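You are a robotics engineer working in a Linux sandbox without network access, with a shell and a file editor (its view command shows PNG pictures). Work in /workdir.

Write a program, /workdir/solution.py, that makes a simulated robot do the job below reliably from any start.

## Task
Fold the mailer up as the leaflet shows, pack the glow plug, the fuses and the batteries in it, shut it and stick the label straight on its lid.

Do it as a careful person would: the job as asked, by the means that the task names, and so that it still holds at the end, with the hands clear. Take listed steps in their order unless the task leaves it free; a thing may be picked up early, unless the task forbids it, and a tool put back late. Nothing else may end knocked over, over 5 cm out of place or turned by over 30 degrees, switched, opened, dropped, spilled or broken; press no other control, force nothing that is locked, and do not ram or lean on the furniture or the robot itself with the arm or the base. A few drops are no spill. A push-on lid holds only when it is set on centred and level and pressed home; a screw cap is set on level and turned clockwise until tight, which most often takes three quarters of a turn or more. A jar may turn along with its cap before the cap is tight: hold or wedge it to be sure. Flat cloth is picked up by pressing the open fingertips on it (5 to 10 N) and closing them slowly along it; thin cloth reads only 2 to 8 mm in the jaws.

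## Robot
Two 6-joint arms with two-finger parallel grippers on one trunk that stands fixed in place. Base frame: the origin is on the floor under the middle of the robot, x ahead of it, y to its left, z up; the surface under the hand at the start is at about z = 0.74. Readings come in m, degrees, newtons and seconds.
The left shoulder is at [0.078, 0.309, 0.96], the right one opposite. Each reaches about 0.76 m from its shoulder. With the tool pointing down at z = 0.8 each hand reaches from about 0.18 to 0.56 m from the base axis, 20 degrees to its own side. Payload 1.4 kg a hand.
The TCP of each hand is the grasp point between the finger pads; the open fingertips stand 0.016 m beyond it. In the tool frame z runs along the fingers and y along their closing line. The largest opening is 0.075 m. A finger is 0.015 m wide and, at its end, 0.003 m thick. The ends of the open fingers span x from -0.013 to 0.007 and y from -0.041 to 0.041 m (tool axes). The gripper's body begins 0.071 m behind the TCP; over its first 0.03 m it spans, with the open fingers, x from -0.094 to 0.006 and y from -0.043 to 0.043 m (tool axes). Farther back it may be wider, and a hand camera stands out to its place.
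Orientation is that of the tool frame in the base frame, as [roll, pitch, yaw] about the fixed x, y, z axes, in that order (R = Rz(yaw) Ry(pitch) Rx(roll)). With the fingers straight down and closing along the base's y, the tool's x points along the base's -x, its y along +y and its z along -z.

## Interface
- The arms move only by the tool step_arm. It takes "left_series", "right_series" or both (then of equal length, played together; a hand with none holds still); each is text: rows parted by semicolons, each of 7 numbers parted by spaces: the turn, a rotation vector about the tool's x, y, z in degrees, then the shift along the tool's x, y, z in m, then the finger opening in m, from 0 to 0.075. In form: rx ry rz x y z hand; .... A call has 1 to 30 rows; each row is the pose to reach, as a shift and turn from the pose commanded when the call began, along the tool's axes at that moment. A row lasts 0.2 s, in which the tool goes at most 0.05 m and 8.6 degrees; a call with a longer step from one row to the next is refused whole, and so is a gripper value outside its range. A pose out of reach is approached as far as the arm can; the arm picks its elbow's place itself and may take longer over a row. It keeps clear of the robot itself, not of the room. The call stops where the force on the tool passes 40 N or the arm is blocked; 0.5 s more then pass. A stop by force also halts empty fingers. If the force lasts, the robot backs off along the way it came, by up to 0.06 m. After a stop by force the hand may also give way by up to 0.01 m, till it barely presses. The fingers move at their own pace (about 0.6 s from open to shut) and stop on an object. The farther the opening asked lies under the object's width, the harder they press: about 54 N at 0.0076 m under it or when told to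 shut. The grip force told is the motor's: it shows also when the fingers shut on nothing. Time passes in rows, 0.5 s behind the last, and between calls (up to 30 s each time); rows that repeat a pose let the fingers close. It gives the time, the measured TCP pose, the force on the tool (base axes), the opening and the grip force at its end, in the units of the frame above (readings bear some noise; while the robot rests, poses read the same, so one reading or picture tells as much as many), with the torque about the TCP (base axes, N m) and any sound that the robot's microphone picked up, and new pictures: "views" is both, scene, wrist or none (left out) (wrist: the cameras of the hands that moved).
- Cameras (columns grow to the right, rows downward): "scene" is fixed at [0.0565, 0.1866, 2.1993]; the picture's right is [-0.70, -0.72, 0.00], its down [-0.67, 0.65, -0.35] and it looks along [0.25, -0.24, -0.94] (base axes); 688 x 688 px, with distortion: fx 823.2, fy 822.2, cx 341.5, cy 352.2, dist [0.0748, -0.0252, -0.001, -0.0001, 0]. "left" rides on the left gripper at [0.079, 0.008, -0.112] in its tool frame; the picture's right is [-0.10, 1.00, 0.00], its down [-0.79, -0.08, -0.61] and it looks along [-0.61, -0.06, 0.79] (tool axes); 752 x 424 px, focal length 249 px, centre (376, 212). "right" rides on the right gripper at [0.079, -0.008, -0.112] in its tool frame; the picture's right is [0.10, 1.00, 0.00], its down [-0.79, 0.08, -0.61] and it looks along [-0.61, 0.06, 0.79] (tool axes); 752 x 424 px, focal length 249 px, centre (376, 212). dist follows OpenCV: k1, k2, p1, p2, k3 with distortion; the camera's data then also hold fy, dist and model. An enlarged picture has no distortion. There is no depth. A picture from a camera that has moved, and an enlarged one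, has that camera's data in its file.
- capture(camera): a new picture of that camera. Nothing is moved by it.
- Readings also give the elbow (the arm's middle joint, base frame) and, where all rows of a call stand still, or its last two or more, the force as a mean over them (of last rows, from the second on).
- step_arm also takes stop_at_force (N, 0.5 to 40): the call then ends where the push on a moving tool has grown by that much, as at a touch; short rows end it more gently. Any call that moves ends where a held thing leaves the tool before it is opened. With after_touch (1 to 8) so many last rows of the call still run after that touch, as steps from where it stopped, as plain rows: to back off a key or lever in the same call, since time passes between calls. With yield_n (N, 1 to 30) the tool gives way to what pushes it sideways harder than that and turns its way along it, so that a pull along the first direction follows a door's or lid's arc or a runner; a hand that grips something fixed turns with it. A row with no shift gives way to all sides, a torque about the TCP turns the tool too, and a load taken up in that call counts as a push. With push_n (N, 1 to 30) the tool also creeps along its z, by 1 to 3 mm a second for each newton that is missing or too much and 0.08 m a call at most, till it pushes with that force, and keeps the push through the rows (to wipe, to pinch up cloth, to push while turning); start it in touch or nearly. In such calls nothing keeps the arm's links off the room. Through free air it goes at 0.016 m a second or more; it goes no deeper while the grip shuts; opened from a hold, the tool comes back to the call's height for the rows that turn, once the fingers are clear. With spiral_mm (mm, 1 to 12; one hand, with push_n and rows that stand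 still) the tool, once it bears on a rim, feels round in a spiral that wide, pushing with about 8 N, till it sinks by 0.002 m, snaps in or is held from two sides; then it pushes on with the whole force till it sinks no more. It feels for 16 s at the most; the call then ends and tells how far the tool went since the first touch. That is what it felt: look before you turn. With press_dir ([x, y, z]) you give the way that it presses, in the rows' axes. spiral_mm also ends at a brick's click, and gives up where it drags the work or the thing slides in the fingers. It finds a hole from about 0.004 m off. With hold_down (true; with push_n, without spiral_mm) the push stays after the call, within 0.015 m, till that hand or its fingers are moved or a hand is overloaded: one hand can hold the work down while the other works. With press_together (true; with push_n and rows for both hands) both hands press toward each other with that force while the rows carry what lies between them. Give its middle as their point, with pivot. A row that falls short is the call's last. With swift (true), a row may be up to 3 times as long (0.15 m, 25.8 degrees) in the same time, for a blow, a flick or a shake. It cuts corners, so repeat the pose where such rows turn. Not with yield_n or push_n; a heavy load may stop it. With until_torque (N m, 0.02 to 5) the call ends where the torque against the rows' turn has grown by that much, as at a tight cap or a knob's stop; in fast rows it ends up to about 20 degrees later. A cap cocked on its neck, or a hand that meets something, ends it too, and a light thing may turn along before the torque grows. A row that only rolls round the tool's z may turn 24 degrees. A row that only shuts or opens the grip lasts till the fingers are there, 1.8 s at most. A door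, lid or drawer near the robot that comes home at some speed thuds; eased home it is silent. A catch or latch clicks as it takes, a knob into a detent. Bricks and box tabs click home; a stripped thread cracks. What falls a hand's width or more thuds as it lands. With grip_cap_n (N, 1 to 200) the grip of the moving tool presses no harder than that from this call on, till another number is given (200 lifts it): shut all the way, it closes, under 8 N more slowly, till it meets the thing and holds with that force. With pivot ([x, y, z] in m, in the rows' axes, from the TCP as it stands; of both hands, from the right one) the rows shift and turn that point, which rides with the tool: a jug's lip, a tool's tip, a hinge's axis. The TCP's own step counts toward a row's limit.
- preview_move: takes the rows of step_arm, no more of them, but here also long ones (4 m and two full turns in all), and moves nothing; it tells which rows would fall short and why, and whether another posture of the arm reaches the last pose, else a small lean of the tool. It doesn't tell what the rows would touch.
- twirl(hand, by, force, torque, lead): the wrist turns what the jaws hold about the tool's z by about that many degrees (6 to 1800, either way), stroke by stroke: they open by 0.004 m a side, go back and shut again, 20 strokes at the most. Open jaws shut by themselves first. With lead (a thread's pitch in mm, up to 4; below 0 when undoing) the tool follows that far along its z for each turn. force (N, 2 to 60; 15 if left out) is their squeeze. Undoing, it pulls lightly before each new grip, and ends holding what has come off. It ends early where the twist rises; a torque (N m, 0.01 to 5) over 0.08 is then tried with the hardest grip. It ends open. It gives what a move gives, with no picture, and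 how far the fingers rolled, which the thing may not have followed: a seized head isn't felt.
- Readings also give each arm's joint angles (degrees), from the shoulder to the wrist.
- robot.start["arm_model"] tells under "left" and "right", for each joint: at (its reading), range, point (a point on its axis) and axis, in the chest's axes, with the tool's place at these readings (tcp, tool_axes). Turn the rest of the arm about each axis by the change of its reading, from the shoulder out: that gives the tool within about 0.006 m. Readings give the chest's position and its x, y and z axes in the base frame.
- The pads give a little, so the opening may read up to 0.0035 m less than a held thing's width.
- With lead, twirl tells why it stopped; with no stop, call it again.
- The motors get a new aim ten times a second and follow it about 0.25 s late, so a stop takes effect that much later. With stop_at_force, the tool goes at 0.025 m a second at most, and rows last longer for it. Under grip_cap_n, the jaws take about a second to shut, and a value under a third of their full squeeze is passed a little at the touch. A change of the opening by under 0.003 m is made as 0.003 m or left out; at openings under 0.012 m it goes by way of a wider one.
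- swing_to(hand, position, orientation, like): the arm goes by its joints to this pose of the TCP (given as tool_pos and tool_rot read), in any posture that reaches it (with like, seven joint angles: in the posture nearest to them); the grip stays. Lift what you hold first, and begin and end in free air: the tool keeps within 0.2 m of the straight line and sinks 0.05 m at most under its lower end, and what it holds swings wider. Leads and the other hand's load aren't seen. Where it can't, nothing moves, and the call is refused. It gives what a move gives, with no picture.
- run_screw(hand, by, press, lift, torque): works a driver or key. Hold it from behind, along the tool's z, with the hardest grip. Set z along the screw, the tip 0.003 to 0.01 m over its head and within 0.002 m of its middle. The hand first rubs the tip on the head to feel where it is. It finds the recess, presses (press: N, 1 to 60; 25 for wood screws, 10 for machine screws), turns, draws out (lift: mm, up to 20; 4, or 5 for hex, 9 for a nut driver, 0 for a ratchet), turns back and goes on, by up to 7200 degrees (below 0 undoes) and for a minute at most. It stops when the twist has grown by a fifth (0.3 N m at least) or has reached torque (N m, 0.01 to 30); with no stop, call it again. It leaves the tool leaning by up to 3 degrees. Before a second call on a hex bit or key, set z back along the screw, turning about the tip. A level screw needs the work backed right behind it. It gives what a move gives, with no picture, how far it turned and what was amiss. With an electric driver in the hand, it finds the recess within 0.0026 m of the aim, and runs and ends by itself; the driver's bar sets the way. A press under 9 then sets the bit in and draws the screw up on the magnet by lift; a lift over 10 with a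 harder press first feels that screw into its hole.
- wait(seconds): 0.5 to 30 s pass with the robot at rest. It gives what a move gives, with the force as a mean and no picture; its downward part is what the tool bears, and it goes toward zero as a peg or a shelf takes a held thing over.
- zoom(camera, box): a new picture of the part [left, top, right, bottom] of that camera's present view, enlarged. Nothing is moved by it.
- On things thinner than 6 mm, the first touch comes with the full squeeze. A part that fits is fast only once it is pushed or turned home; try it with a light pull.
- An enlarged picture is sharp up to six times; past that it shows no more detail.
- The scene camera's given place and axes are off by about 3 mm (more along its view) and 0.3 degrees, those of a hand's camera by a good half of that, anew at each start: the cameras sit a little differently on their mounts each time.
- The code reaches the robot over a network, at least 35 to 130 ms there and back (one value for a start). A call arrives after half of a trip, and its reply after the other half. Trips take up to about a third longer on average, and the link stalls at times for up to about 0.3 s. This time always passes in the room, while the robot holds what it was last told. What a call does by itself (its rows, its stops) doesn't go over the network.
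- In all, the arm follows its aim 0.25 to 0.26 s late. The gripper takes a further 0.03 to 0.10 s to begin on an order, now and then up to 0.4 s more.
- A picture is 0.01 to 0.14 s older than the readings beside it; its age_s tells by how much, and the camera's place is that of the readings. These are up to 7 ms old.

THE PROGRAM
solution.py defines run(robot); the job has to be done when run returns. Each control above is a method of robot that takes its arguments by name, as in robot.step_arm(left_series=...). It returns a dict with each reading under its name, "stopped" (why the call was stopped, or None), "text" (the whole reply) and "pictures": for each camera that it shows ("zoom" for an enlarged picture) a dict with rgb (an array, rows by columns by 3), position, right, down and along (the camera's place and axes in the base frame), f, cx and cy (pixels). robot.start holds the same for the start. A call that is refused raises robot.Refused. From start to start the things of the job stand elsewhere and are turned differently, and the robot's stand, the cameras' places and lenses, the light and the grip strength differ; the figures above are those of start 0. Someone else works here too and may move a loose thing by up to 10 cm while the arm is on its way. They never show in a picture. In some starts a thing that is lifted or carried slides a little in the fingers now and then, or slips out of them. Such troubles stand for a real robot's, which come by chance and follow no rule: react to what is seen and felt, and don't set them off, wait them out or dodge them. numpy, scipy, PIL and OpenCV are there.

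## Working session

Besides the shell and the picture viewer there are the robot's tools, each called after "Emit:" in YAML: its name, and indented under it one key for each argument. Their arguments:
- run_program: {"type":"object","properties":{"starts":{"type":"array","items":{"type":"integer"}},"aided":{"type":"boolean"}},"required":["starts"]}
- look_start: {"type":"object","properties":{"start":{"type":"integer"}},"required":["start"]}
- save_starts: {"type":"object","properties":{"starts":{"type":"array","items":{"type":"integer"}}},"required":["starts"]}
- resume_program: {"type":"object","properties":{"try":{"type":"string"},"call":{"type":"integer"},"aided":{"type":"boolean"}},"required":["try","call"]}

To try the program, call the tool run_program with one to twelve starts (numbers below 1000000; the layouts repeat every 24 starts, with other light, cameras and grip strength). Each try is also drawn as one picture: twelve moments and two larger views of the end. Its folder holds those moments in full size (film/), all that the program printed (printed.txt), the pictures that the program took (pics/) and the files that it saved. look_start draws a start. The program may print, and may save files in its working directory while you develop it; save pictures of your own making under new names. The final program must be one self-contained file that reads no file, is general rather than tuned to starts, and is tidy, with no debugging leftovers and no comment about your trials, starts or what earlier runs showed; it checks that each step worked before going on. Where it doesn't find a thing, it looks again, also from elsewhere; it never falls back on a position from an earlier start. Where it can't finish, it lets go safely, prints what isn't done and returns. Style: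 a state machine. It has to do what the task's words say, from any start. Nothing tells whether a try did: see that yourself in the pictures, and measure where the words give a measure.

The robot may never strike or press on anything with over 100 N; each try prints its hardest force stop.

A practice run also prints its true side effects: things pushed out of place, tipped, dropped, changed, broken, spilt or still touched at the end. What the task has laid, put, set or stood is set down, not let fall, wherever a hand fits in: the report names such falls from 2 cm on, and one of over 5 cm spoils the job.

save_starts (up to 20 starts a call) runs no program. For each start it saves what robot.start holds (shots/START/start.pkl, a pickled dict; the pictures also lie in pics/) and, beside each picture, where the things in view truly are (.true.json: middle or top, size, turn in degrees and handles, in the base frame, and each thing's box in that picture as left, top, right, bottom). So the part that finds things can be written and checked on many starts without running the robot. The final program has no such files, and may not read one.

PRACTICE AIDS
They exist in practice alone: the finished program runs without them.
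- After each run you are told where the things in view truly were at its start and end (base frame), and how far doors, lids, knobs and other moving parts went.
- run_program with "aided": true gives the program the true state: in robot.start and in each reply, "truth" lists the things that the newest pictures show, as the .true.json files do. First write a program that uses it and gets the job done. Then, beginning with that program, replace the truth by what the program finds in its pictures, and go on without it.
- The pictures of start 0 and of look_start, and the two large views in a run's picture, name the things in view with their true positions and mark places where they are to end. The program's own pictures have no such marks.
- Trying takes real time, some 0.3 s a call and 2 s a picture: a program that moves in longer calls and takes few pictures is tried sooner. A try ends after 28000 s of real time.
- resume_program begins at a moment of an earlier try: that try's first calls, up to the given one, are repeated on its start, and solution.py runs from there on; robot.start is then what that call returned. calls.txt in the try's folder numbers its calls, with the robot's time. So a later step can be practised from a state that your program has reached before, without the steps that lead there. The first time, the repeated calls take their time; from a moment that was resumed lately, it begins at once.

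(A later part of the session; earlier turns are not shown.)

Emit:
run_program:
  starts: [1020,1021,1022,1023,1024,1025,1026,1027,1028,1029,1030,1031]

```text
start 1020: the program ran to its end; ended at 1406 s after 934 calls; force stops 0; side effects: none; picture: runs/141_start1020/film.png
truly, at the start (base frame, m): mailer middle [0.432, -0.073, 0.741], turned -100.0 degrees; glow plug middle [0.395, 0.226, 0.749], turned -69.0 degrees; mailer inside top [0.436, -0.073, 0.743], turned -100.0 degrees; fuses middle [0.611, 0.074, 0.748], turned 6.0 degrees; batteries middle [0.515, 0.366, 0.748], turned -48.0 degrees; label middle [0.461, -0.472, 0.815], turned -72.0 degrees; mailer right front ear middle [0.33, -0.172, 0.741], turned to -0.0 degrees (shut 90.0, open 0.0); mailer front wall middle [0.348, -0.058, 0.741], turned to 0.0 degrees (shut 90.0, open 0.0); mailer right outer wall middle [0.412, -0.193, 0.741], turned to -0.0 degrees (shut 90.0, open 0.0); mailer right wall top middle [0.406, -0.225, 0.741], turned to 0.0 degrees (shut 90.0, open 0.0); mailer right inner wall middle [0.401, -0.257, 0.741], turned to 0.0 degrees (shut 90.0, open 0.0); mailer left front ear middle [0.368, 0.055, 0.741], turned to -0.0 degrees (shut 90.0, open 0.0); mailer left inner wall middle [0.463, 0.111, 0.741], turned to 0.0 degrees (shut 90.0, open 0.0); mailer right back ear middle [0.496, -0.2, 0.741], turned to 0.0 degrees (shut 90.0, open 0.0); mailer left wall top middle [0.458, 0.08, 0.741], turned to 0.0 degrees (shut 90.0, open 0.0); mailer left outer wall middle [0.453, 0.048, 0.741], turned to -0.0 degrees (shut 90.0, open 0.0)
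truly, at the end (base frame, m): mailer middle [0.417, -0.103, 0.741], turned -92.0 degrees; label middle [0.419, -0.101, 0.799], turned -91.0 degrees; label feeder middle [0.5, -0.46, 0.777], turned -72.0 degrees; mailer right wall top middle [0.415, -0.193, 0.8], turned to 80.9 degrees (shut 90.0, open 0.0); mailer left wall top middle [0.42, -0.012, 0.8], turned to 82.4 degrees (shut 90.0, open 0.0); mailer right outer wall middle [0.415, -0.196, 0.771], turned to 89.6 degrees (shut 90.0, open 0.0); mailer left outer wall middle [0.42, -0.009, 0.771], turned to 89.6 degrees (shut 90.0, open 0.0); mailer right inner wall middle [0.415, -0.189, 0.772], turned to 98.3 degrees (shut 90.0, open 0.0); mailer left inner wall middle [0.42, -0.016, 0.772], turned to 96.8 degrees (shut 90.0, open 0.0); mailer front wall middle [0.361, -0.101, 0.77], turned to 89.4 degrees (shut 90.0, open 0.0); mailer tuck flap middle [0.364, -0.101, 0.769], turned to 88.0 degrees (shut 90.0, open 0.0); mailer lid middle [0.418, -0.103, 0.797], turned to 91.5 degrees (shut 90.0, open 0.0); mailer back wall middle [0.473, -0.104, 0.771], turned to 90.9 degrees (shut 90.0, open 0.0)
truly, parts that move: mailer right front ear turns from 90 (shut) to 0 (open) degrees: -0 at the start, -7 to 155.5 on the way, 89.5 at the end; mailer front wall turns from 90 (shut) to 0 (open) degrees: 0 at the start, 0 to 138.2 on the way, 89.4 at the end; mailer right outer wall turns from 90 (shut) to 0 (open) degrees: -0 at the start, -0 to 90.4 on the way, 89.6 at the end; mailer right wall top turns from 90 (shut) to 0 (open) degrees: 0 at the start, 0 to 99.7 on the way, 80.9 at the end; mailer right inner wall turns from 90 (shut) to 0 (open) degrees: 0 at the start, -1.6 to 108 on the way, 98.3 at the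 end; mailer left front ear turns from 90 (shut) to 0 (open) degrees: -0 at the start, -7 to 167.5 on the way, 89.5 at the end; mailer left inner wall turns from 90 (shut) to 0 (open) degrees: 0 at the start, -1.1 to 110.1 on the way, 96.8 at the end; mailer right back ear turns from 90 (shut) to 0 (open) degrees: 0 at the start, 0 to 142.3 on the way, 89.5 at the end

start 1021: the program ran to its end; ended at 1515 s after 1000 calls; force stops 0; side effects: none; picture: runs/141_start1021/film.png
truly, at the start (base frame, m): mailer middle [0.321, 0.012, 0.741], turned -100.0 degrees; glow plug middle [0.255, 0.336, 0.749], turned 150.0 degrees; mailer inside top [0.325, 0.012, 0.743], turned -100.0 degrees; fuses middle [0.617, 0.264, 0.748], turned 48.0 degrees; batteries middle [0.501, 0.196, 0.748], turned 174.0 degrees; label middle [0.493, -0.258, 0.815], turned -57.0 degrees; mailer left inner wall middle [0.355, 0.196, 0.741], turned to 0.0 degrees (shut 90.0, open 0.0); mailer left wall top middle [0.349, 0.165, 0.741], turned to 0.0 degrees (shut 90.0, open 0.0); mailer right front ear middle [0.217, -0.085, 0.741], turned to -0.0 degrees (shut 90.0, open 0.0); mailer left outer wall middle [0.343, 0.133, 0.741], turned to -0.0 degrees (shut 90.0, open 0.0); mailer right outer wall middle [0.299, -0.108, 0.741], turned to -0.0 degrees (shut 90.0, open 0.0); mailer front wall middle [0.237, 0.028, 0.741], turned to 0.0 degrees (shut 90.0, open 0.0); mailer right wall top middle [0.293, -0.14, 0.741], turned to 0.0 degrees (shut 90.0, open 0.0); mailer left front ear middle [0.259, 0.141, 0.741], turned to -0.0 degrees (shut 90.0, open 0.0); mailer left back ear middle [0.425, 0.11, 0.741], turned to 0.0 degrees (shut 90.0, open 0.0); mailer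 right inner wall middle [0.287, -0.171, 0.741], turned to 0.0 degrees (shut 90.0, open 0.0)
truly, at the end (base frame, m): mailer middle [0.418, -0.042, 0.741], turned -89.0 degrees; label middle [0.415, -0.041, 0.799], turned -89.0 degrees; mailer right wall top middle [0.419, -0.133, 0.8], turned to 82.0 degrees (shut 90.0, open 0.0); mailer left wall top middle [0.417, 0.048, 0.799], turned to 92.7 degrees (shut 90.0, open 0.0); mailer right outer wall middle [0.419, -0.136, 0.771], turned to 89.6 degrees (shut 90.0, open 0.0); mailer left outer wall middle [0.417, 0.051, 0.771], turned to 89.5 degrees (shut 90.0, open 0.0); mailer right inner wall middle [0.419, -0.129, 0.772], turned to 97.2 degrees (shut 90.0, open 0.0); label feeder middle [0.528, -0.236, 0.777], turned -57.0 degrees; mailer left inner wall middle [0.417, 0.044, 0.771], turned to 86.6 degrees (shut 90.0, open 0.0); mailer left lid wing middle [0.417, 0.036, 0.776], turned to 100.2 degrees (shut 90.0, open 0.0); mailer front wall middle [0.361, -0.043, 0.77], turned to 89.4 degrees (shut 90.0, open 0.0); mailer tuck flap middle [0.364, -0.043, 0.769], turned to 88.0 degrees (shut 90.0, open 0.0); mailer lid middle [0.418, -0.042, 0.797], turned to 91.5 degrees (shut 90.0, open 0.0); mailer back wall middle [0.474, -0.042, 0.771], turned to 90.9 degrees (shut 90.0, open 0.0)
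truly, parts that move: mailer left inner wall turns from 90 (shut) to 0 (open) degrees: 0 at the start, -1.6 to 109.6 on the way, 86.6 at the end; mailer left wall top turns from 90 (shut) to 0 (open) degrees: 0 at the start, 0 to 99.2 on the way, 92.7 at the end; mailer right front ear turns from 90 (shut) to 0 (open) degrees: -0 at the start, -8.3 to 142.2 on the way, 89.5 at the end; mailer left outer wall turns from 90 (shut) to 0 (open) degrees: -0 at the start, -0 to 90.5 on the way, 89.5 at the end; mailer right outer wall turns from 90 (shut) to 0 (open) degrees: -0 at the start, -0 to 92.5 on the way, 89.6 at the end; mailer front wall turns from 90 (shut) to 0 (open) degrees: 0 at the start, 0 to 138.8 on the way, 89.4 at the end; mailer right wall top turns from 90 (shut) to 0 (open) degrees: 0 at the start, 0 to 99.2 on the way, 82 at the end; mailer left front ear turns from 90 (shut) to 0 (open) degrees: -0 at the start, -8.3 to 171.9 on the way, 89.5 at the end

start 1022: the program ran to its end; ended at 1239 s after 810 calls; force stops 0; side effects: none; picture: runs/141_start1022/film.png
truly, at the start (base frame, m): mailer middle [0.407, 0.062, 0.741], turned -63.0 degrees; glow plug middle [0.413, 0.531, 0.749], turned 69.0 degrees; mailer inside top [0.411, 0.064, 0.743], turned -63.0 degrees; fuses middle [0.699, 0.24, 0.748], turned -116.0 degrees; batteries middle [0.471, 0.377, 0.748], turned -11.0 degrees; label middle [0.607, -0.183, 0.815], turned -66.0 degrees; mailer front wall middle [0.331, 0.024, 0.741], turned to 0.0 degrees (shut 90.0, open 0.0); mailer right front ear middle [0.384, -0.078, 0.741], turned to -0.0 degrees (shut 90.0, open 0.0); mailer left inner wall middle [0.323, 0.229, 0.741], turned to 0.0 degrees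 (shut 90.0, open 0.0); mailer left front ear middle [0.28, 0.127, 0.741], turned to -0.0 degrees (shut 90.0, open 0.0); mailer left wall top middle [0.337, 0.2, 0.741], turned to 0.0 degrees (shut 90.0, open 0.0); mailer left back ear middle [0.431, 0.203, 0.741], turned to 0.0 degrees (shut 90.0, open 0.0); mailer left outer wall middle [0.352, 0.172, 0.741], turned to -0.0 degrees (shut 90.0, open 0.0); mailer right outer wall middle [0.463, -0.047, 0.741], turned to -0.0 degrees (shut 90.0, open 0.0); mailer right wall top middle [0.478, -0.076, 0.741], turned to 0.0 degrees (shut 90.0, open 0.0); mailer left lid wing middle [0.513, 0.232, 0.741], turned to 0.0 degrees (shut 90.0, open 0.0)
truly, at the end (base frame, m): mailer middle [0.402, -0.013, 0.741], turned -90.0 degrees; label middle [0.4, -0.018, 0.799], turned -92.0 degrees; mailer left wall top middle [0.402, 0.078, 0.8], turned to 89.0 degrees (shut 90.0, open 0.0); mailer right wall top middle [0.401, -0.103, 0.8], turned to 80.6 degrees (shut 90.0, open 0.0); mailer left outer wall middle [0.402, 0.081, 0.771], turned to 89.5 degrees (shut 90.0, open 0.0); mailer right outer wall middle [0.401, -0.106, 0.771], turned to 89.6 degrees (shut 90.0, open 0.0); mailer left inner wall middle [0.402, 0.074, 0.771], turned to 90.3 degrees (shut 90.0, open 0.0); mailer right inner wall middle [0.401, -0.099, 0.772], turned to 98.6 degrees (shut 90.0, open 0.0); mailer left lid wing middle [0.403, 0.066, 0.776], turned to 100.1 degrees (shut 90.0, open 0.0); mailer front wall middle [0.345, -0.012, 0.77], turned to 89.4 degrees (shut 90.0, open 0.0); mailer tuck flap middle [0.348, -0.012, 0.769], turned to 88.0 degrees (shut 90.0, open 0.0); mailer lid middle [0.402, -0.013, 0.797], turned to 91.5 degrees (shut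 90.0, open 0.0); mailer back wall middle [0.458, -0.013, 0.771], turned to 90.9 degrees (shut 90.0, open 0.0); label feeder middle [0.645, -0.166, 0.777], turned -66.0 degrees
truly, parts that move: mailer front wall turns from 90 (shut) to 0 (open) degrees: 0 at the start, 0 to 140 on the way, 89.4 at the end; mailer right front ear turns from 90 (shut) to 0 (open) degrees: -0 at the start, -10.9 to 153.6 on the way, 89.5 at the end; mailer left inner wall turns from 90 (shut) to 0 (open) degrees: 0 at the start, -1.6 to 105.7 on the way, 90.3 at the end; mailer left front ear turns from 90 (shut) to 0 (open) degrees: -0 at the start, -10.9 to 172 on the way, 89.5 at the end; mailer left wall top turns from 90 (shut) to 0 (open) degrees: 0 at the start, 0 to 98.9 on the way, 89 at the end; mailer left back ear turns from 90 (shut) to 0 (open) degrees: 0 at the start, -0.1 to 138 on the way, 89.5 at the end; mailer left outer wall turns from 90 (shut) to 0 (open) degrees: -0 at the start, -0 to 90.5 on the way, 89.5 at the end; mailer right outer wall turns from 90 (shut) to 0 (open) degrees: -0 at the start, -0 to 90.4 on the way, 89.6 at the end

start 1023: the program ran to its end; ended at 1285 s after 895 calls; force stops 0; side effects: none; picture: runs/141_start1023/film.png
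truly, at the start (base frame, m): mailer middle [0.526, 0.04, 0.741], turned 74.0 degrees; glow plug middle [0.348, 0.369, 0.749], turned -117.0 degrees; mailer inside top [0.522, 0.041, 0.743], turned 74.0 degrees; fuses middle [0.438, 0.427, 0.748], turned 154.0 degrees; batteries middle [0.582, 0.396, 0.748], turned 38.0 degrees; label middle [0.454, -0.271, 0.815], turned -93.0 degrees; label feeder middle [0.495, -0.273, 0.777], turned -93.0 degrees; mailer left inner wall middle [0.476, -0.14, 0.741], turned to 0.0 degrees (shut 90.0, open 0.0); mailer left wall top middle [0.484, -0.109, 0.741], turned to 0.0 degrees (shut 90.0, open 0.0); mailer left back ear middle [0.414, -0.048, 0.741], turned to 0.0 degrees (shut 90.0, open 0.0); mailer left outer wall middle [0.493, -0.078, 0.741], turned to -0.0 degrees (shut 90.0, open 0.0)
truly, at the end (base frame, m): mailer middle [0.428, -0.023, 0.741], turned -96.0 degrees; label middle [0.43, -0.02, 0.799], turned -94.0 degrees; label feeder middle [0.495, -0.273, 0.777], turned -93.0 degrees; mailer left wall top middle [0.437, 0.067, 0.8], turned to 87.7 degrees (shut 90.0, open 0.0); mailer right wall top middle [0.418, -0.113, 0.8], turned to 79.6 degrees (shut 90.0, open 0.0); mailer left outer wall middle [0.437, 0.07, 0.771], turned to 89.5 degrees (shut 90.0, open 0.0); mailer right outer wall middle [0.418, -0.116, 0.771], turned to 89.6 degrees (shut 90.0, open 0.0); mailer left inner wall middle [0.436, 0.063, 0.771], turned to 91.5 degrees (shut 90.0, open 0.0); mailer right inner wall middle [0.419, -0.109, 0.772], turned to 99.6 degrees (shut 90.0, open 0.0); mailer front wall middle [0.371, -0.017, 0.77], turned to 89.4 degrees (shut 90.0, open 0.0); mailer tuck flap middle [0.374, -0.018, 0.769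], turned to 88.0 degrees (shut 90.0, open 0.0); mailer lid middle [0.428, -0.023, 0.797], turned to 91.5 degrees (shut 90.0, open 0.0); mailer back wall middle [0.483, -0.029, 0.771], turned to 90.9 degrees (shut 90.0, open 0.0)
truly, parts that move: mailer left inner wall turns from 90 (shut) to 0 (open) degrees: 0 at the start, -0.7 to 109.6 on the way, 91.5 at the end; mailer left wall top turns from 90 (shut) to 0 (open) degrees: 0 at the start, 0 to 99.3 on the way, 87.7 at the end; mailer left back ear turns from 90 (shut) to 0 (open) degrees: 0 at the start, 0 to 150.7 on the way, 89.5 at the end; mailer left outer wall turns from 90 (shut) to 0 (open) degrees: -0 at the start, -0 to 90.5 on the way, 89.5 at the end; mailer left lid wing turns from 90 (shut) to 0 (open) degrees: 0 at the start, 0 to 172 on the way, 98.9 at the end; mailer left front ear turns from 90 (shut) to 0 (open) degrees: -0 at the start, -0.1 to 158.7 on the way, 89.5 at the end; mailer back wall turns from 90 (shut) to 0 (open) degrees: -0 at the start, -0 to 133.4 on the way, 90.9 at the end; mailer lid turns from 90 (shut) to 0 (open) degrees: -0 at the start, -9.7 to 91.5 on the way, 91.5 at the end

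start 1024: the program ran to its end; ended at 1190 s after 806 calls; force stops 0; side effects: none; picture: runs/141_start1024/film.png
truly, at the start (base frame, m): mailer middle [0.468, 0.114, 0.741], turned 32.0 degrees; glow plug middle [0.573, 0.411, 0.749], turned -18.0 degrees; mailer inside top [0.465, 0.118, 0.743], turned 32.0 degrees; fuses middle [0.434, 0.454, 0.748], turned 2.0 degrees; batteries middle [0.527, 0.52, 0.748], turned 24.0 degrees; label middle [0.459, -0.262, 0.815], turned -77.0 degrees; mailer left inner wall middle [0.31, 0.014, 0.741], turned to 0.0 degrees (shut 90.0, open 0.0); mailer left wall top middle [0.337, 0.031, 0.741], turned to 0.0 degrees (shut 90.0, open 0.0); mailer left outer wall middle [0.364, 0.049, 0.741], turned to -0.0 degrees (shut 90.0, open 0.0); mailer tuck flap middle [0.334, 0.325, 0.741], turned to -0.0 degrees (shut 90.0, open 0.0); mailer left back ear middle [0.326, 0.124, 0.741], turned to 0.0 degrees (shut 90.0, open 0.0); mailer left front ear middle [0.416, -0.018, 0.741], turned to -0.0 degrees (shut 90.0, open 0.0); mailer lid middle [0.377, 0.257, 0.741], turned to -0.0 degrees (shut 90.0, open 0.0); mailer right lid wing middle [0.463, 0.314, 0.741], turned to 0.0 degrees (shut 90.0, open 0.0); mailer left lid wing middle [0.289, 0.203, 0.741], turned to 0.0 degrees (shut 90.0, open 0.0); mailer back wall middle [0.422, 0.187, 0.741], turned to -0.0 degrees (shut 90.0, open 0.0)
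truly, at the end (base frame, m): mailer middle [0.406, -0.024, 0.741], turned -94.0 degrees; label middle [0.41, -0.026, 0.799], turned -94.0 degrees; mailer right wall top middle [0.399, -0.114, 0.8], turned to 80.0 degrees (shut 90.0, open 0.0); label feeder middle [0.498, -0.253, 0.777], turned -77.0 degrees; mailer left wall top middle [0.413, 0.066, 0.8], turned to 80.2 degrees (shut 90.0, open 0.0); mailer right outer wall middle [0.398, -0.117, 0.771], turned to 89.6 degrees (shut 90.0, open 0.0); mailer right inner wall middle [0.399, -0.11, 0.772], turned to 99.2 degrees (shut 90.0, open 0.0); mailer left outer wall middle [0.413, 0.07, 0.771], turned to 89.6 degrees (shut 90.0, open 0.0); mailer left inner wall middle [0.412, 0.062, 0.772], turned to 99.0 degrees (shut 90.0, open 0.0); mailer left lid wing middle [0.412, 0.055, 0.776], turned to 99.0 degrees (shut 90.0, open 0.0); mailer lid middle [0.406, -0.024, 0.797], turned to 91.5 degrees (shut 90.0, open 0.0); mailer front wall middle [0.349, -0.019, 0.77], turned to 89.4 degrees (shut 90.0, open 0.0); mailer tuck flap middle [0.352, -0.019, 0.769], turned to 88.0 degrees (shut 90.0, open 0.0); mailer back wall middle [0.461, -0.028, 0.771], turned to 90.9 degrees (shut 90.0, open 0.0)
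truly, parts that move: mailer left inner wall turns from 90 (shut) to 0 (open) degrees: 0 at the start, -1.1 to 109.5 on the way, 99 at the end; mailer left wall top turns from 90 (shut) to 0 (open) degrees: 0 at the start, 0 to 99.7 on the way, 80.2 at the end; mailer left outer wall turns from 90 (shut) to 0 (open) degrees: -0 at the start, -0 to 90.5 on the way, 89.6 at the end; mailer tuck flap turns from 90 (shut) to 0 (open) degrees: -0 at the start, -0 to 115.3 on the way, 88 at the end; mailer left back ear turns from 90 (shut) to 0 (open) degrees: 0 at the start, 0 to 143.2 on the way, 89.5 at the end; mailer left front ear turns from 90 (shut) to 0 (open) degrees: -0 at the start, -5.6 to 161.3 on the way, 89.5 at the end; mailer lid turns from 90 (shut) to 0 (open) degrees: -0 at the start, -9.9 to 91.5 on the way, 91.5 at the end; mailer right lid wing turns from 90 (shut) to 0 (open) degrees: 0 at the start, 0 to 166.7 on the way, 95.1 at the end

start 1025: the program ran to its end; ended at 1261 s after 860 calls; force stops 1, the hardest at 40 N; side effects: none; picture: runs/141_start1025/film.png
truly, at the start (base frame, m): mailer middle [0.44, 0.1, 0.741], turned 34.0 degrees; glow plug middle [0.41, 0.392, 0.749], turned -175.0 degrees; mailer inside top [0.438, 0.104, 0.743], turned 34.0 degrees; fuses middle [0.553, 0.447, 0.748], turned -180.0 degrees; batteries middle [0.413, 0.481, 0.748], turned 6.0 degrees; label middle [0.59, -0.283, 0.815], turned -59.0 degrees; mailer left inner wall middle [0.285, -0.004, 0.741], turned to 0.0 degrees (shut 90.0, open 0.0); mailer left wall top middle [0.312, 0.014, 0.741], turned to 0.0 degrees (shut 90.0, open 0.0); mailer left outer wall middle [0.338, 0.032, 0.741], turned to -0.0 degrees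 (shut 90.0, open 0.0); mailer left front ear middle [0.392, -0.034, 0.741], turned to -0.0 degrees (shut 90.0, open 0.0); mailer left back ear middle [0.298, 0.106, 0.741], turned to 0.0 degrees (shut 90.0, open 0.0); mailer left lid wing middle [0.259, 0.184, 0.741], turned to 0.0 degrees (shut 90.0, open 0.0); mailer front wall middle [0.488, 0.03, 0.741], turned to 0.0 degrees (shut 90.0, open 0.0); mailer back wall middle [0.392, 0.171, 0.741], turned to -0.0 degrees (shut 90.0, open 0.0); mailer tuck flap middle [0.3, 0.307, 0.741], turned to -0.0 degrees (shut 90.0, open 0.0); mailer lid middle [0.345, 0.241, 0.741], turned to -0.0 degrees (shut 90.0, open 0.0)
truly, at the end (base frame, m): label middle [0.424, -0.042, 0.8], turned -89.0 degrees; mailer right wall top middle [0.425, -0.138, 0.8], turned to 80.8 degrees (shut 90.0, open 0.0); mailer left wall top middle [0.424, 0.043, 0.799], turned to 92.7 degrees (shut 90.0, open 0.0); mailer right outer wall middle [0.425, -0.141, 0.771], turned to 89.6 degrees (shut 90.0, open 0.0); mailer right inner wall middle [0.425, -0.134, 0.772], turned to 98.4 degrees (shut 90.0, open 0.0); mailer left outer wall middle [0.424, 0.046, 0.771], turned to 89.5 degrees (shut 90.0, open 0.0); mailer left inner wall middle [0.424, 0.039, 0.771], turned to 86.5 degrees (shut 90.0, open 0.0); mailer left lid wing middle [0.424, 0.031, 0.776], turned to 99.8 degrees (shut 90.0, open 0.0); mailer front wall middle [0.367, -0.048, 0.77], turned to 89.4 degrees (shut 90.0, open 0.0); mailer tuck flap middle [0.37, -0.048, 0.769], turned to 88.0 degrees (shut 90.0, open 0.0); mailer lid middle [0.425, -0.047, 0.797], turned to 91.5 degrees (shut 90.0, open 0.0); label feeder middle [0.625, -0.262, 0.777], turned -59.0 degrees;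 mailer back wall middle [0.48, -0.047, 0.771], turned to 90.9 degrees (shut 90.0, open 0.0)
truly, parts that move: mailer left inner wall turns from 90 (shut) to 0 (open) degrees: 0 at the start, -1.4 to 104.5 on the way, 86.5 at the end; mailer left wall top turns from 90 (shut) to 0 (open) degrees: 0 at the start, 0 to 99.2 on the way, 92.7 at the end; mailer left outer wall turns from 90 (shut) to 0 (open) degrees: -0 at the start, -0 to 90.5 on the way, 89.5 at the end; mailer left front ear turns from 90 (shut) to 0 (open) degrees: -0 at the start, -10.6 to 168 on the way, 89.5 at the end; mailer left back ear turns from 90 (shut) to 0 (open) degrees: 0 at the start, 0 to 140.5 on the way, 89.5 at the end; mailer left lid wing turns from 90 (shut) to 0 (open) degrees: 0 at the start, 0 to 172 on the way, 99.8 at the end; mailer front wall turns from 90 (shut) to 0 (open) degrees: 0 at the start, 0 to 139.9 on the way, 89.4 at the end; mailer back wall turns from 90 (shut) to 0 (open) degrees: -0 at the start, -0.1 to 133.4 on the way, 90.9 at the end

start 1026: the program ran to its end; ended at 1373 s after 946 calls; force stops 0; side effects: none; picture: runs/141_start1026/film.png
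truly, at the start (base frame, m): mailer middle [0.488, 0.048, 0.741], turned 88.0 degrees; glow plug middle [0.277, 0.226, 0.749], turned -159.0 degrees; mailer inside top [0.484, 0.048, 0.743], turned 88.0 degrees; fuses middle [0.302, 0.39, 0.748], turned -84.0 degrees; batteries middle [0.366, 0.423, 0.748], turned -70.0 degrees; label middle [0.478, -0.397, 0.815], turned -104.0 degrees; mailer left lid wing middle [0.313, -0.048, 0.741], turned to 0.0 degrees (shut 90.0, open 0.0); mailer right lid wing middle [0.322, 0.158, 0.741], turned to 0.0 degrees (shut 90.0, open 0.0); mailer left back ear middle [0.399, -0.063, 0.741], turned to 0.0 degrees (shut 90.0, open 0.0); mailer tuck flap middle [0.238, 0.058, 0.741], turned to -0.0 degrees (shut 90.0, open 0.0); mailer lid middle [0.318, 0.055, 0.741], turned to -0.0 degrees (shut 90.0, open 0.0); mailer right back ear middle [0.408, 0.166, 0.741], turned to 0.0 degrees (shut 90.0, open 0.0); mailer back wall middle [0.402, 0.051, 0.741], turned to -0.0 degrees (shut 90.0, open 0.0); mailer right inner wall middle [0.496, 0.234, 0.741], turned to 0.0 degrees (shut 90.0, open 0.0); mailer right wall top middle [0.494, 0.202, 0.741], turned to 0.0 degrees (shut 90.0, open 0.0); mailer left outer wall middle [0.482, -0.075, 0.741], turned to -0.0 degrees (shut 90.0, open 0.0)
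truly, at the end (base frame, m): mailer middle [0.424, -0.004, 0.741], turned -92.0 degrees; label middle [0.43, -0.003, 0.799], turned -92.0 degrees; mailer right wall top middle [0.421, -0.094, 0.8], turned to 80.1 degrees (shut 90.0, open 0.0); mailer left wall top middle [0.428, 0.087, 0.799], turned to 93.9 degrees (shut 90.0, open 0.0); label feeder middle [0.517, -0.407, 0.777], turned -104.0 degrees; mailer right outer wall middle [0.421, -0.097, 0.771], turned to 89.6 degrees (shut 90.0, open 0.0); mailer left outer wall middle [0.428, 0.09, 0.771], turned to 89.5 degrees (shut 90.0, open 0.0); mailer right inner wall middle [0.421, -0.09, 0.772], turned to 99.1 degrees (shut 90.0, open 0.0); mailer left inner wall middle [0.428, 0.083, 0.771], turned to 85.4 degrees (shut 90.0, open 0.0); mailer left lid wing middle [0.428, 0.075, 0.776], turned to 99.0 degrees (shut 90.0, open 0.0); mailer front wall middle [0.368, -0.001, 0.77], turned to 89.4 degrees (shut 90.0, open 0.0); mailer tuck flap middle [0.371, -0.002, 0.769], turned to 88.0 degrees (shut 90.0, open 0.0); mailer lid middle [0.425, -0.004, 0.797], turned to 91.5 degrees (shut 90.0, open 0.0); mailer back wall middle [0.48, -0.006, 0.771], turned to 90.9 degrees (shut 90.0, open 0.0)
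truly, parts that move: mailer left lid wing turns from 90 (shut) to 0 (open) degrees: 0 at the start, 0 to 172 on the way, 99 at the end; mailer right lid wing turns from 90 (shut) to 0 (open) degrees: 0 at the start, 0 to 172 on the way, 98.8 at the end; mailer left back ear turns from 90 (shut) to 0 (open) degrees: 0 at the start, 0 to 152.6 on the way, 89.5 at the end; mailer tuck flap turns from 90 (shut) to 0 (open) degrees: -0 at the start, -0 to 113.2 on the way, 88 at the end; mailer lid turns from 90 (shut) to 0 (open) degrees: -0 at the start, -9 to 91.5 on the way, 91.5 at the end; mailer right back ear turns from 90 (shut) to 0 (open) degrees: 0 at the start, 0 to 139.7 on the way, 89.5 at the end; mailer back wall turns from 90 (shut) to 0 (open) degrees: -0 at the start, -0.1 to 134 on the way, 90.9 at the end; mailer right inner wall turns from 90 (shut) to 0 (open) degrees: 0 at the start, -1.2 to 110.5 on the way, 99.1 at the end

start 1027: the program ran to its end; ended at 1326 s after 877 calls; force stops 0; side effects: none; picture: runs/141_start1027/film.png
truly, at the start (base frame, m): mailer middle [0.417, -0.001, 0.741], turned -123.0 degrees; glow plug middle [0.359, 0.457, 0.749], turned -142.0 degrees; mailer inside top [0.42, -0.003, 0.743], turned -123.0 degrees; fuses middle [0.342, 0.332, 0.748], turned 22.0 degrees; batteries middle [0.631, 0.27, 0.748], turned 143.0 degrees; label middle [0.596, -0.271, 0.815], turned -122.0 degrees; mailer left front ear middle [0.409, 0.141, 0.741], turned to -0.0 degrees (shut 90.0, open 0.0); mailer front wall middle [0.345, 0.045, 0.741], turned to 0.0 degrees (shut 90.0, open 0.0); mailer left wall top middle [0.501, 0.129, 0.741], turned to 0.0 degrees (shut 90.0, open 0.0); mailer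 left outer wall middle [0.483, 0.102, 0.741], turned to -0.0 degrees (shut 90.0, open 0.0); mailer left inner wall middle [0.518, 0.156, 0.741], turned to 0.0 degrees (shut 90.0, open 0.0); mailer right inner wall middle [0.315, -0.158, 0.741], turned to 0.0 degrees (shut 90.0, open 0.0); mailer right wall top middle [0.333, -0.131, 0.741], turned to 0.0 degrees (shut 90.0, open 0.0); mailer right front ear middle [0.284, -0.051, 0.741], turned to -0.0 degrees (shut 90.0, open 0.0); mailer left back ear middle [0.55, 0.05, 0.741], turned to 0.0 degrees (shut 90.0, open 0.0); mailer right back ear middle [0.425, -0.143, 0.741], turned to 0.0 degrees (shut 90.0, open 0.0)
truly, at the end (base frame, m): label middle [0.415, -0.011, 0.799], turned -90.0 degrees; mailer right wall top middle [0.402, -0.103, 0.8], turned to 80.8 degrees (shut 90.0, open 0.0); mailer left wall top middle [0.409, 0.077, 0.799], turned to 93.8 degrees (shut 90.0, open 0.0); mailer right outer wall middle [0.401, -0.107, 0.771], turned to 89.6 degrees (shut 90.0, open 0.0); mailer right inner wall middle [0.402, -0.099, 0.772], turned to 98.4 degrees (shut 90.0, open 0.0); mailer left outer wall middle [0.41, 0.08, 0.771], turned to 89.5 degrees (shut 90.0, open 0.0); mailer left inner wall middle [0.409, 0.073, 0.771], turned to 85.5 degrees (shut 90.0, open 0.0); mailer left lid wing middle [0.41, 0.065, 0.776], turned to 99.0 degrees (shut 90.0, open 0.0); mailer lid middle [0.406, -0.013, 0.797], turned to 91.5 degrees (shut 90.0, open 0.0); mailer front wall middle [0.349, -0.011, 0.77], turned to 89.4 degrees (shut 90.0, open 0.0); mailer tuck flap middle [0.352, -0.011, 0.769], turned to 88.0 degrees (shut 90.0, open 0.0); label feeder middle [0.631, -0.293, 0.777], turned -122.0 degrees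; mailer back wall middle [0.461, -0.016, 0.771], turned to 90.9 degrees (shut 90.0, open 0.0)
truly, parts that move: mailer left front ear turns from 90 (shut) to 0 (open) degrees: -0 at the start, -3.9 to 169.4 on the way, 89.5 at the end; mailer front wall turns from 90 (shut) to 0 (open) degrees: 0 at the start, 0 to 136.6 on the way, 89.4 at the end; mailer left wall top turns from 90 (shut) to 0 (open) degrees: 0 at the start, -0.1 to 99.3 on the way, 93.8 at the end; mailer left outer wall turns from 90 (shut) to 0 (open) degrees: -0 at the start, -0 to 90.5 on the way, 89.5 at the end; mailer left inner wall turns from 90 (shut) to 0 (open) degrees: 0 at the start, -0.4 to 107.3 on the way, 85.5 at the end; mailer right inner wall turns from 90 (shut) to 0 (open) degrees: 0 at the start, 0 to 107.5 on the way, 98.4 at the end; mailer right wall top turns from 90 (shut) to 0 (open) degrees: 0 at the start, 0 to 99.7 on the way, 80.8 at the end; mailer right front ear turns from 90 (shut) to 0 (open) degrees: -0 at the start, -3.9 to 149.9 on the way, 89.5 at the end

start 1028: the program ran to its end; ended at 1392 s after 968 calls; force stops 0; side effects: order label is still touched; picture: runs/141_start1028/film.png
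truly, at the start (base frame, m): mailer middle [0.43, 0.029, 0.741], turned 169.0 degrees; glow plug middle [0.342, 0.237, 0.749], turned 74.0 degrees; mailer inside top [0.43, 0.025, 0.743], turned 169.0 degrees; fuses middle [0.62, 0.158, 0.748], turned -116.0 degrees; batteries middle [0.474, 0.239, 0.748], turned -46.0 degrees; label middle [0.425, -0.517, 0.815], turned -54.0 degrees; mailer right lid wing middle [0.297, -0.119, 0.741], turned to 0.0 degrees (shut 90.0, open 0.0); mailer right back ear middle [0.302, -0.032, 0.741], turned to 0.0 degrees (shut 90.0, open 0.0); mailer lid middle [0.399, -0.138, 0.741], turned to -0.0 degrees (shut 90.0, open 0.0); mailer right wall top middle [0.278, 0.058, 0.741], turned to -0.0 degrees (shut 90.0, open 0.0); mailer right inner wall middle [0.247, 0.064, 0.741], turned to -0.0 degrees (shut 90.0, open 0.0); mailer right outer wall middle [0.31, 0.052, 0.741], turned to -0.0 degrees (shut 90.0, open 0.0); mailer back wall middle [0.414, -0.055, 0.741], turned to -0.0 degrees (shut 90.0, open 0.0); mailer tuck flap middle [0.383, -0.217, 0.741], turned to -0.0 degrees (shut 90.0, open 0.0); mailer right front ear middle [0.333, 0.133, 0.741], turned to -0.0 degrees (shut 90.0, open 0.0); mailer left lid wing middle [0.5, -0.158, 0.741], turned to 0.0 degrees (shut 90.0, open 0.0)
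truly, at the end (base frame, m): mailer middle [0.412, -0.018, 0.741], turned -97.0 degrees; label middle [0.292, -0.316, 0.898], turned 13.0 degrees; mailer right wall top middle [0.401, -0.108, 0.8], turned to 82.3 degrees (shut 90.0, open 0.0); mailer left wall top middle [0.423, 0.071, 0.799], turned to 92.9 degrees (shut 90.0, open 0.0); mailer right outer wall middle [0.4, -0.111, 0.771], turned to 89.6 degrees (shut 90.0, open 0.0); label feeder middle [0.459, -0.494, 0.777], turned -54.0 degrees; mailer left outer wall middle [0.423, 0.074, 0.771], turned to 89.5 degrees (shut 90.0, open 0.0); mailer right inner wall middle [0.401, -0.104, 0.772], turned to 96.9 degrees (shut 90.0, open 0.0); mailer left inner wall middle [0.422, 0.067, 0.771], turned to 86.4 degrees (shut 90.0, open 0.0); mailer left lid wing middle [0.422, 0.059, 0.776], turned to 100.0 degrees (shut 90.0, open 0.0); mailer front wall middle [0.355, -0.012, 0.77], turned to 89.5 degrees (shut 90.0, open 0.0); mailer tuck flap middle [0.358, -0.012, 0.769], turned to 88.0 degrees (shut 90.0, open 0.0); mailer lid middle [0.412, -0.018, 0.797], turned to 91.5 degrees (shut 90.0, open 0.0); mailer back wall middle [0.467, -0.025, 0.771], turned to 90.9 degrees (shut 90.0, open 0.0)
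truly, parts that move: mailer right lid wing turns from 90 (shut) to 0 (open) degrees: 0 at the start, 0 to 171.7 on the way, 98 at the end; mailer right back ear turns from 90 (shut) to 0 (open) degrees: 0 at the start, 0 to 140.3 on the way, 89.5 at the end; mailer lid turns from 90 (shut) to 0 (open) degrees: -0 at the start, -10.7 to 91.5 on the way, 91.5 at the end; mailer right wall top turns from 90 (shut) to 0 (open) degrees: -0 at the start, -0.1 to 98.7 on the way, 82.3 at the end; mailer right inner wall turns from 90 (shut) to 0 (open) degrees: -0 at the start, -1.2 to 105.2 on the way, 96.9 at the end; mailer right outer wall turns from 90 (shut) to 0 (open) degrees: -0 at the start, -0 to 90.5 on the way, 89.6 at the end; mailer back wall turns from 90 (shut) to 0 (open) degrees: -0 at the start, -0.2 to 133.3 on the way, 90.9 at the end; mailer tuck flap turns from 90 (shut) to 0 (open) degrees: -0 at the start, -0 to 103.6 on the way, 88 at the end
Stopped: laying the label: it does not succeed
Not done: laying the label on the lid
Not done: sticking the label down straight

start 1029: the program ran to its end; ended at 1146 s after 761 calls; force stops 0; side effects: none; picture: runs/141_start1029/film.png
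truly, at the start (base frame, m): mailer middle [0.479, 0.113, 0.741], turned 30.0 degrees; glow plug middle [0.571, 0.367, 0.749], turned -19.0 degrees; mailer inside top [0.477, 0.117, 0.743], turned 30.0 degrees; fuses middle [0.349, 0.496, 0.748], turned 96.0 degrees; batteries middle [0.561, 0.467, 0.748], turned -168.0 degrees; label middle [0.654, -0.166, 0.815], turned -102.0 degrees; mailer left inner wall middle [0.318, 0.019, 0.741], turned to 0.0 degrees (shut 90.0, open 0.0); mailer left wall top middle [0.345, 0.035, 0.741], turned to -0.0 degrees (shut 90.0, open 0.0); mailer left outer wall middle [0.373, 0.052, 0.741], turned to -0.0 degrees (shut 90.0, open 0.0); mailer left front ear middle [0.422, -0.017, 0.741], turned to -0.0 degrees (shut 90.0, open 0.0); mailer left back ear middle [0.337, 0.128, 0.741], turned to 0.0 degrees (shut 90.0, open 0.0); mailer tuck flap middle [0.353, 0.329, 0.741], turned to -0.0 degrees (shut 90.0, open 0.0); mailer left lid wing middle [0.304, 0.208, 0.741], turned to 0.0 degrees (shut 90.0, open 0.0); mailer lid middle [0.393, 0.26, 0.741], turned to -0.0 degrees (shut 90.0, open 0.0); mailer front wall middle [0.522, 0.04, 0.741], turned to 0.0 degrees (shut 90.0, open 0.0); mailer back wall middle [0.436, 0.187, 0.741], turned to -0.0 degrees (shut 90.0, open 0.0)
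truly, at the end (base frame, m): label middle [0.414, -0.023, 0.799], turned -90.0 degrees; mailer left wall top middle [0.412, 0.07, 0.8], turned to 87.8 degrees (shut 90.0, open 0.0); mailer right wall top middle [0.411, -0.11, 0.8], turned to 81.4 degrees (shut 90.0, open 0.0); mailer left outer wall middle [0.412, 0.074, 0.771], turned to 89.5 degrees (shut 90.0, open 0.0); mailer right outer wall middle [0.411, -0.113, 0.771], turned to 89.6 degrees (shut 90.0, open 0.0); mailer left inner wall middle [0.412, 0.067, 0.771], turned to 91.5 degrees (shut 90.0, open 0.0); mailer right inner wall middle [0.411, -0.106, 0.772], turned to 97.9 degrees (shut 90.0, open 0.0); mailer left lid wing middle [0.413, 0.059, 0.776], turned to 98.9 degrees (shut 90.0, open 0.0); mailer front wall middle [0.355, -0.019, 0.77], turned to 89.4 degrees (shut 90.0, open 0.0); mailer tuck flap middle [0.358, -0.019, 0.769], turned to 88.0 degrees (shut 90.0, open 0.0); mailer lid middle [0.412, -0.02, 0.797], turned to 91.5 degrees (shut 90.0, open 0.0); mailer back wall middle [0.467, -0.02, 0.771], turned to 90.9 degrees (shut 90.0, open 0.0)
truly, parts that move: mailer left inner wall turns from 90 (shut) to 0 (open) degrees: 0 at the start, -1.1 to 107.1 on the way, 91.5 at the end; mailer left wall top turns from 90 (shut) to 0 (open) degrees: -0 at the start, -0 to 99.1 on the way, 87.8 at the end; mailer left outer wall turns from 90 (shut) to 0 (open) degrees: -0 at the start, -0 to 90.5 on the way, 89.5 at the end; mailer left front ear turns from 90 (shut) to 0 (open) degrees: -0 at the start, -10 to 172 on the way, 89.5 at the end; mailer left back ear turns from 90 (shut) to 0 (open) degrees: 0 at the start, 0 to 147.4 on the way, 89.5 at the end; mailer tuck flap turns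 from 90 (shut) to 0 (open) degrees: -0 at the start, -0 to 116.4 on the way, 88 at the end; mailer left lid wing turns from 90 (shut) to 0 (open) degrees: 0 at the start, 0 to 172 on the way, 98.9 at the end; mailer lid turns from 90 (shut) to 0 (open) degrees: -0 at the start, -10.5 to 91.5 on the way, 91.5 at the end

start 1030: the program ran to its end; ended at 1303 s after 878 calls; force stops 0; side effects: none; picture: runs/141_start1030/film.png
truly, at the start (base frame, m): mailer middle [0.377, -0.014, 0.741], turned -98.0 degrees; glow plug middle [0.358, 0.307, 0.749], turned 74.0 degrees; mailer inside top [0.381, -0.014, 0.743], turned -98.0 degrees; fuses middle [0.653, 0.159, 0.748], turned 16.0 degrees; batteries middle [0.53, 0.198, 0.748], turned 45.0 degrees; label middle [0.433, -0.455, 0.815], turned -56.0 degrees; mailer right front ear middle [0.277, -0.115, 0.741], turned to -0.0 degrees (shut 90.0, open 0.0); mailer right outer wall middle [0.359, -0.135, 0.741], turned to -0.0 degrees (shut 90.0, open 0.0); mailer right wall top middle [0.354, -0.167, 0.741], turned to 0.0 degrees (shut 90.0, open 0.0); mailer right inner wall middle [0.349, -0.198, 0.741], turned to 0.0 degrees (shut 90.0, open 0.0); mailer front wall middle [0.292, -0.001, 0.741], turned to 0.0 degrees (shut 90.0, open 0.0); mailer right back ear middle [0.443, -0.14, 0.741], turned to 0.0 degrees (shut 90.0, open 0.0); mailer back wall middle [0.462, -0.026, 0.741], turned to -0.0 degrees (shut 90.0, open 0.0); mailer right lid wing middle [0.53, -0.141, 0.741], turned to 0.0 degrees (shut 90.0, open 0.0); mailer left front ear middle [0.31, 0.112, 0.741], turned to -0.0 degrees (shut 90.0, open 0.0); mailer left outer wall middle [0.395, 0.107, 0.741], turned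 to -0.0 degrees (shut 90.0, open 0.0)
truly, at the end (base frame, m): mailer middle [0.429, -0.121, 0.741], turned -89.0 degrees; label middle [0.428, -0.123, 0.799], turned -89.0 degrees; label feeder middle [0.467, -0.432, 0.777], turned -56.0 degrees; mailer right wall top middle [0.43, -0.211, 0.8], turned to 80.0 degrees (shut 90.0, open 0.0); mailer left wall top middle [0.428, -0.031, 0.799], turned to 93.5 degrees (shut 90.0, open 0.0); mailer right outer wall middle [0.43, -0.215, 0.771], turned to 89.6 degrees (shut 90.0, open 0.0); mailer left outer wall middle [0.428, -0.028, 0.771], turned to 89.5 degrees (shut 90.0, open 0.0); mailer right inner wall middle [0.43, -0.207, 0.772], turned to 99.2 degrees (shut 90.0, open 0.0); mailer left inner wall middle [0.428, -0.035, 0.771], turned to 85.8 degrees (shut 90.0, open 0.0); mailer left lid wing middle [0.428, -0.042, 0.776], turned to 98.8 degrees (shut 90.0, open 0.0); mailer front wall middle [0.372, -0.122, 0.77], turned to 89.4 degrees (shut 90.0, open 0.0); mailer tuck flap middle [0.375, -0.122, 0.769], turned to 88.0 degrees (shut 90.0, open 0.0); mailer lid middle [0.429, -0.121, 0.797], turned to 91.5 degrees (shut 90.0, open 0.0); mailer back wall middle [0.485, -0.12, 0.771], turned to 90.9 degrees (shut 90.0, open 0.0)
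truly, parts that move: mailer right front ear turns from 90 (shut) to 0 (open) degrees: -0 at the start, -7.3 to 152.3 on the way, 89.5 at the end; mailer right outer wall turns from 90 (shut) to 0 (open) degrees: -0 at the start, -0 to 90.5 on the way, 89.6 at the end; mailer right wall top turns from 90 (shut) to 0 (open) degrees: 0 at the start, 0 to 99.1 on the way, 80 at the end; mailer right inner wall turns from 90 (shut) to 0 (open) degrees: 0 at the start, 0 to 109.9 on the way, 99.2 at the end; mailer front wall turns from 90 (shut) to 0 (open) degrees: 0 at the start, 0 to 138.3 on the way, 89.4 at the end; mailer right back ear turns from 90 (shut) to 0 (open) degrees: 0 at the start, 0 to 146.2 on the way, 89.5 at the end; mailer back wall turns from 90 (shut) to 0 (open) degrees: -0 at the start, -0 to 131.5 on the way, 90.9 at the end; mailer right lid wing turns from 90 (shut) to 0 (open) degrees: 0 at the start, 0 to 172 on the way, 98.7 at the end

start 1031: the program ran to its end; ended at 1296 s after 858 calls; force stops 1, the hardest at 40 N; side effects: none; picture: runs/141_start1031/film.png
truly, at the start (base frame, m): mailer middle [0.461, -0.016, 0.741], turned -80.0 degrees; glow plug middle [0.603, 0.339, 0.749], turned 98.0 degrees; mailer inside top [0.465, -0.015, 0.743], turned -80.0 degrees; fuses middle [0.688, 0.2, 0.748], turned -101.0 degrees; batteries middle [0.609, 0.213, 0.748], turned -153.0 degrees; label middle [0.613, -0.315, 0.815], turned -99.0 degrees; mailer front wall middle [0.377, -0.03, 0.741], turned to 0.0 degrees (shut 90.0, open 0.0); mailer right front ear middle [0.397, -0.143, 0.741], turned to -0.0 degrees (shut 90.0, open 0.0); mailer right outer wall middle [0.481, -0.137, 0.741], turned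 to -0.0 degrees (shut 90.0, open 0.0); mailer left front ear middle [0.359, 0.083, 0.741], turned to -0.0 degrees (shut 90.0, open 0.0); mailer right wall top middle [0.487, -0.169, 0.741], turned to 0.0 degrees (shut 90.0, open 0.0); mailer right inner wall middle [0.492, -0.2, 0.741], turned to 0.0 degrees (shut 90.0, open 0.0); mailer left outer wall middle [0.441, 0.105, 0.741], turned to -0.0 degrees (shut 90.0, open 0.0); mailer back wall middle [0.545, -0.002, 0.741], turned to -0.0 degrees (shut 90.0, open 0.0); mailer right back ear middle [0.563, -0.115, 0.741], turned to 0.0 degrees (shut 90.0, open 0.0); mailer left wall top middle [0.435, 0.137, 0.741], turned to 0.0 degrees (shut 90.0, open 0.0)
truly, at the end (base frame, m): mailer middle [0.413, -0.005, 0.741], turned -89.0 degrees; label middle [0.415, -0.002, 0.799], turned -90.0 degrees; mailer left wall top middle [0.412, 0.085, 0.799], turned to 92.9 degrees (shut 90.0, open 0.0); mailer right wall top middle [0.414, -0.095, 0.8], turned to 82.7 degrees (shut 90.0, open 0.0); mailer left outer wall middle [0.412, 0.089, 0.771], turned to 89.5 degrees (shut 90.0, open 0.0); mailer right outer wall middle [0.414, -0.098, 0.771], turned to 89.6 degrees (shut 90.0, open 0.0); mailer left inner wall middle [0.412, 0.082, 0.771], turned to 86.4 degrees (shut 90.0, open 0.0); mailer right inner wall middle [0.414, -0.091, 0.772], turned to 96.5 degrees (shut 90.0, open 0.0); mailer left lid wing middle [0.412, 0.074, 0.776], turned to 99.0 degrees (shut 90.0, open 0.0); mailer front wall middle [0.356, -0.005, 0.77], turned to 89.4 degrees (shut 90.0, open 0.0); mailer tuck flap middle [0.359, -0.005, 0.769], turned to 88.0 degrees (shut 90.0, open 0.0); mailer lid middle [0.413, -0.005, 0.797], turned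 to 91.5 degrees (shut 90.0, open 0.0); mailer back wall middle [0.469, -0.004, 0.771], turned to 90.9 degrees (shut 90.0, open 0.0); label feeder middle [0.653, -0.321, 0.777], turned -99.0 degrees
truly, parts that move: mailer front wall turns from 90 (shut) to 0 (open) degrees: 0 at the start, 0 to 133.7 on the way, 89.4 at the end; mailer right front ear turns from 90 (shut) to 0 (open) degrees: -0 at the start, -0 to 156.5 on the way, 89.5 at the end; mailer right outer wall turns from 90 (shut) to 0 (open) degrees: -0 at the start, -0.1 to 90.5 on the way, 89.6 at the end; mailer left front ear turns from 90 (shut) to 0 (open) degrees: -0 at the start, -0 to 166.2 on the way, 89.5 at the end; mailer right wall top turns from 90 (shut) to 0 (open) degrees: 0 at the start, 0 to 99.7 on the way, 82.7 at the end; mailer right inner wall turns from 90 (shut) to 0 (open) degrees: 0 at the start, 0 to 106.9 on the way, 96.5 at the end; mailer left outer wall turns from 90 (shut) to 0 (open) degrees: -0 at the start, -0.1 to 90.5 on the way, 89.5 at the end; mailer back wall turns from 90 (shut) to 0 (open) degrees: -0 at the start, -0 to 132.4 on the way, 90.9 at the end
```

```bash
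cd /workdir; tail -n 45 runs/141_start1028/calls.txt | cut -c1-260; for s in runs/141_start*; do echo $s $(wc -c < $s/printed.txt); done
```

```text
924 1332.2 s wait
925 1333.2 s wait
926 1335.2 s step_arm
927 1336.3 s wait
928 1336.3 s capture
929 1338.0 s step_arm
930 1339.1 s wait
931 1339.1 s capture
932 1340.6 s step_arm
933 1341.6 s wait
934 1345.0 s step_arm
935 1346.6 s step_arm
936 1350.2 s step_arm
937 1351.3 s wait
938 1351.3 s capture
939 1352.2 s step_arm
940 1353.8 s step_arm
941 1354.6 s step_arm
942 1357.9 s step_arm
943 1359.0 s wait
944 1360.0 s wait
945 1360.1 s capture
946 1360.2 s capture
947 1364.7 s step_arm
948 1366.6 s step_arm
949 1367.3 s step_arm
950 1368.6 s step_arm
951 1369.7 s wait
952 1370.7 s wait
953 1370.8 s capture
954 1370.9 s capture
955 1375.2 s step_arm
956 1377.0 s step_arm
957 1377.8 s step_arm
958 1379.1 s step_arm
959 1380.1 s wait
960 1381.2 s wait
961 1381.3 s capture
962 1381.3 s capture
963 1386.3 s step_arm
964 1387.1 s step_arm
965 1388.4 s step_arm
966 1389.2 s step_arm
967 1390.7 s step_arm
968 1391.7 s wait
runs/141_start1020 0
runs/141_start1021 0
runs/141_start1022 0
runs/141_start1023 0
runs/141_start1024 0
runs/141_start1025 0
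runs/141_start1026 0
runs/141_start1027 0
runs/141_start1028 128
runs/141_start1029 0
runs/141_start1030 0
runs/141_start1031 0
```

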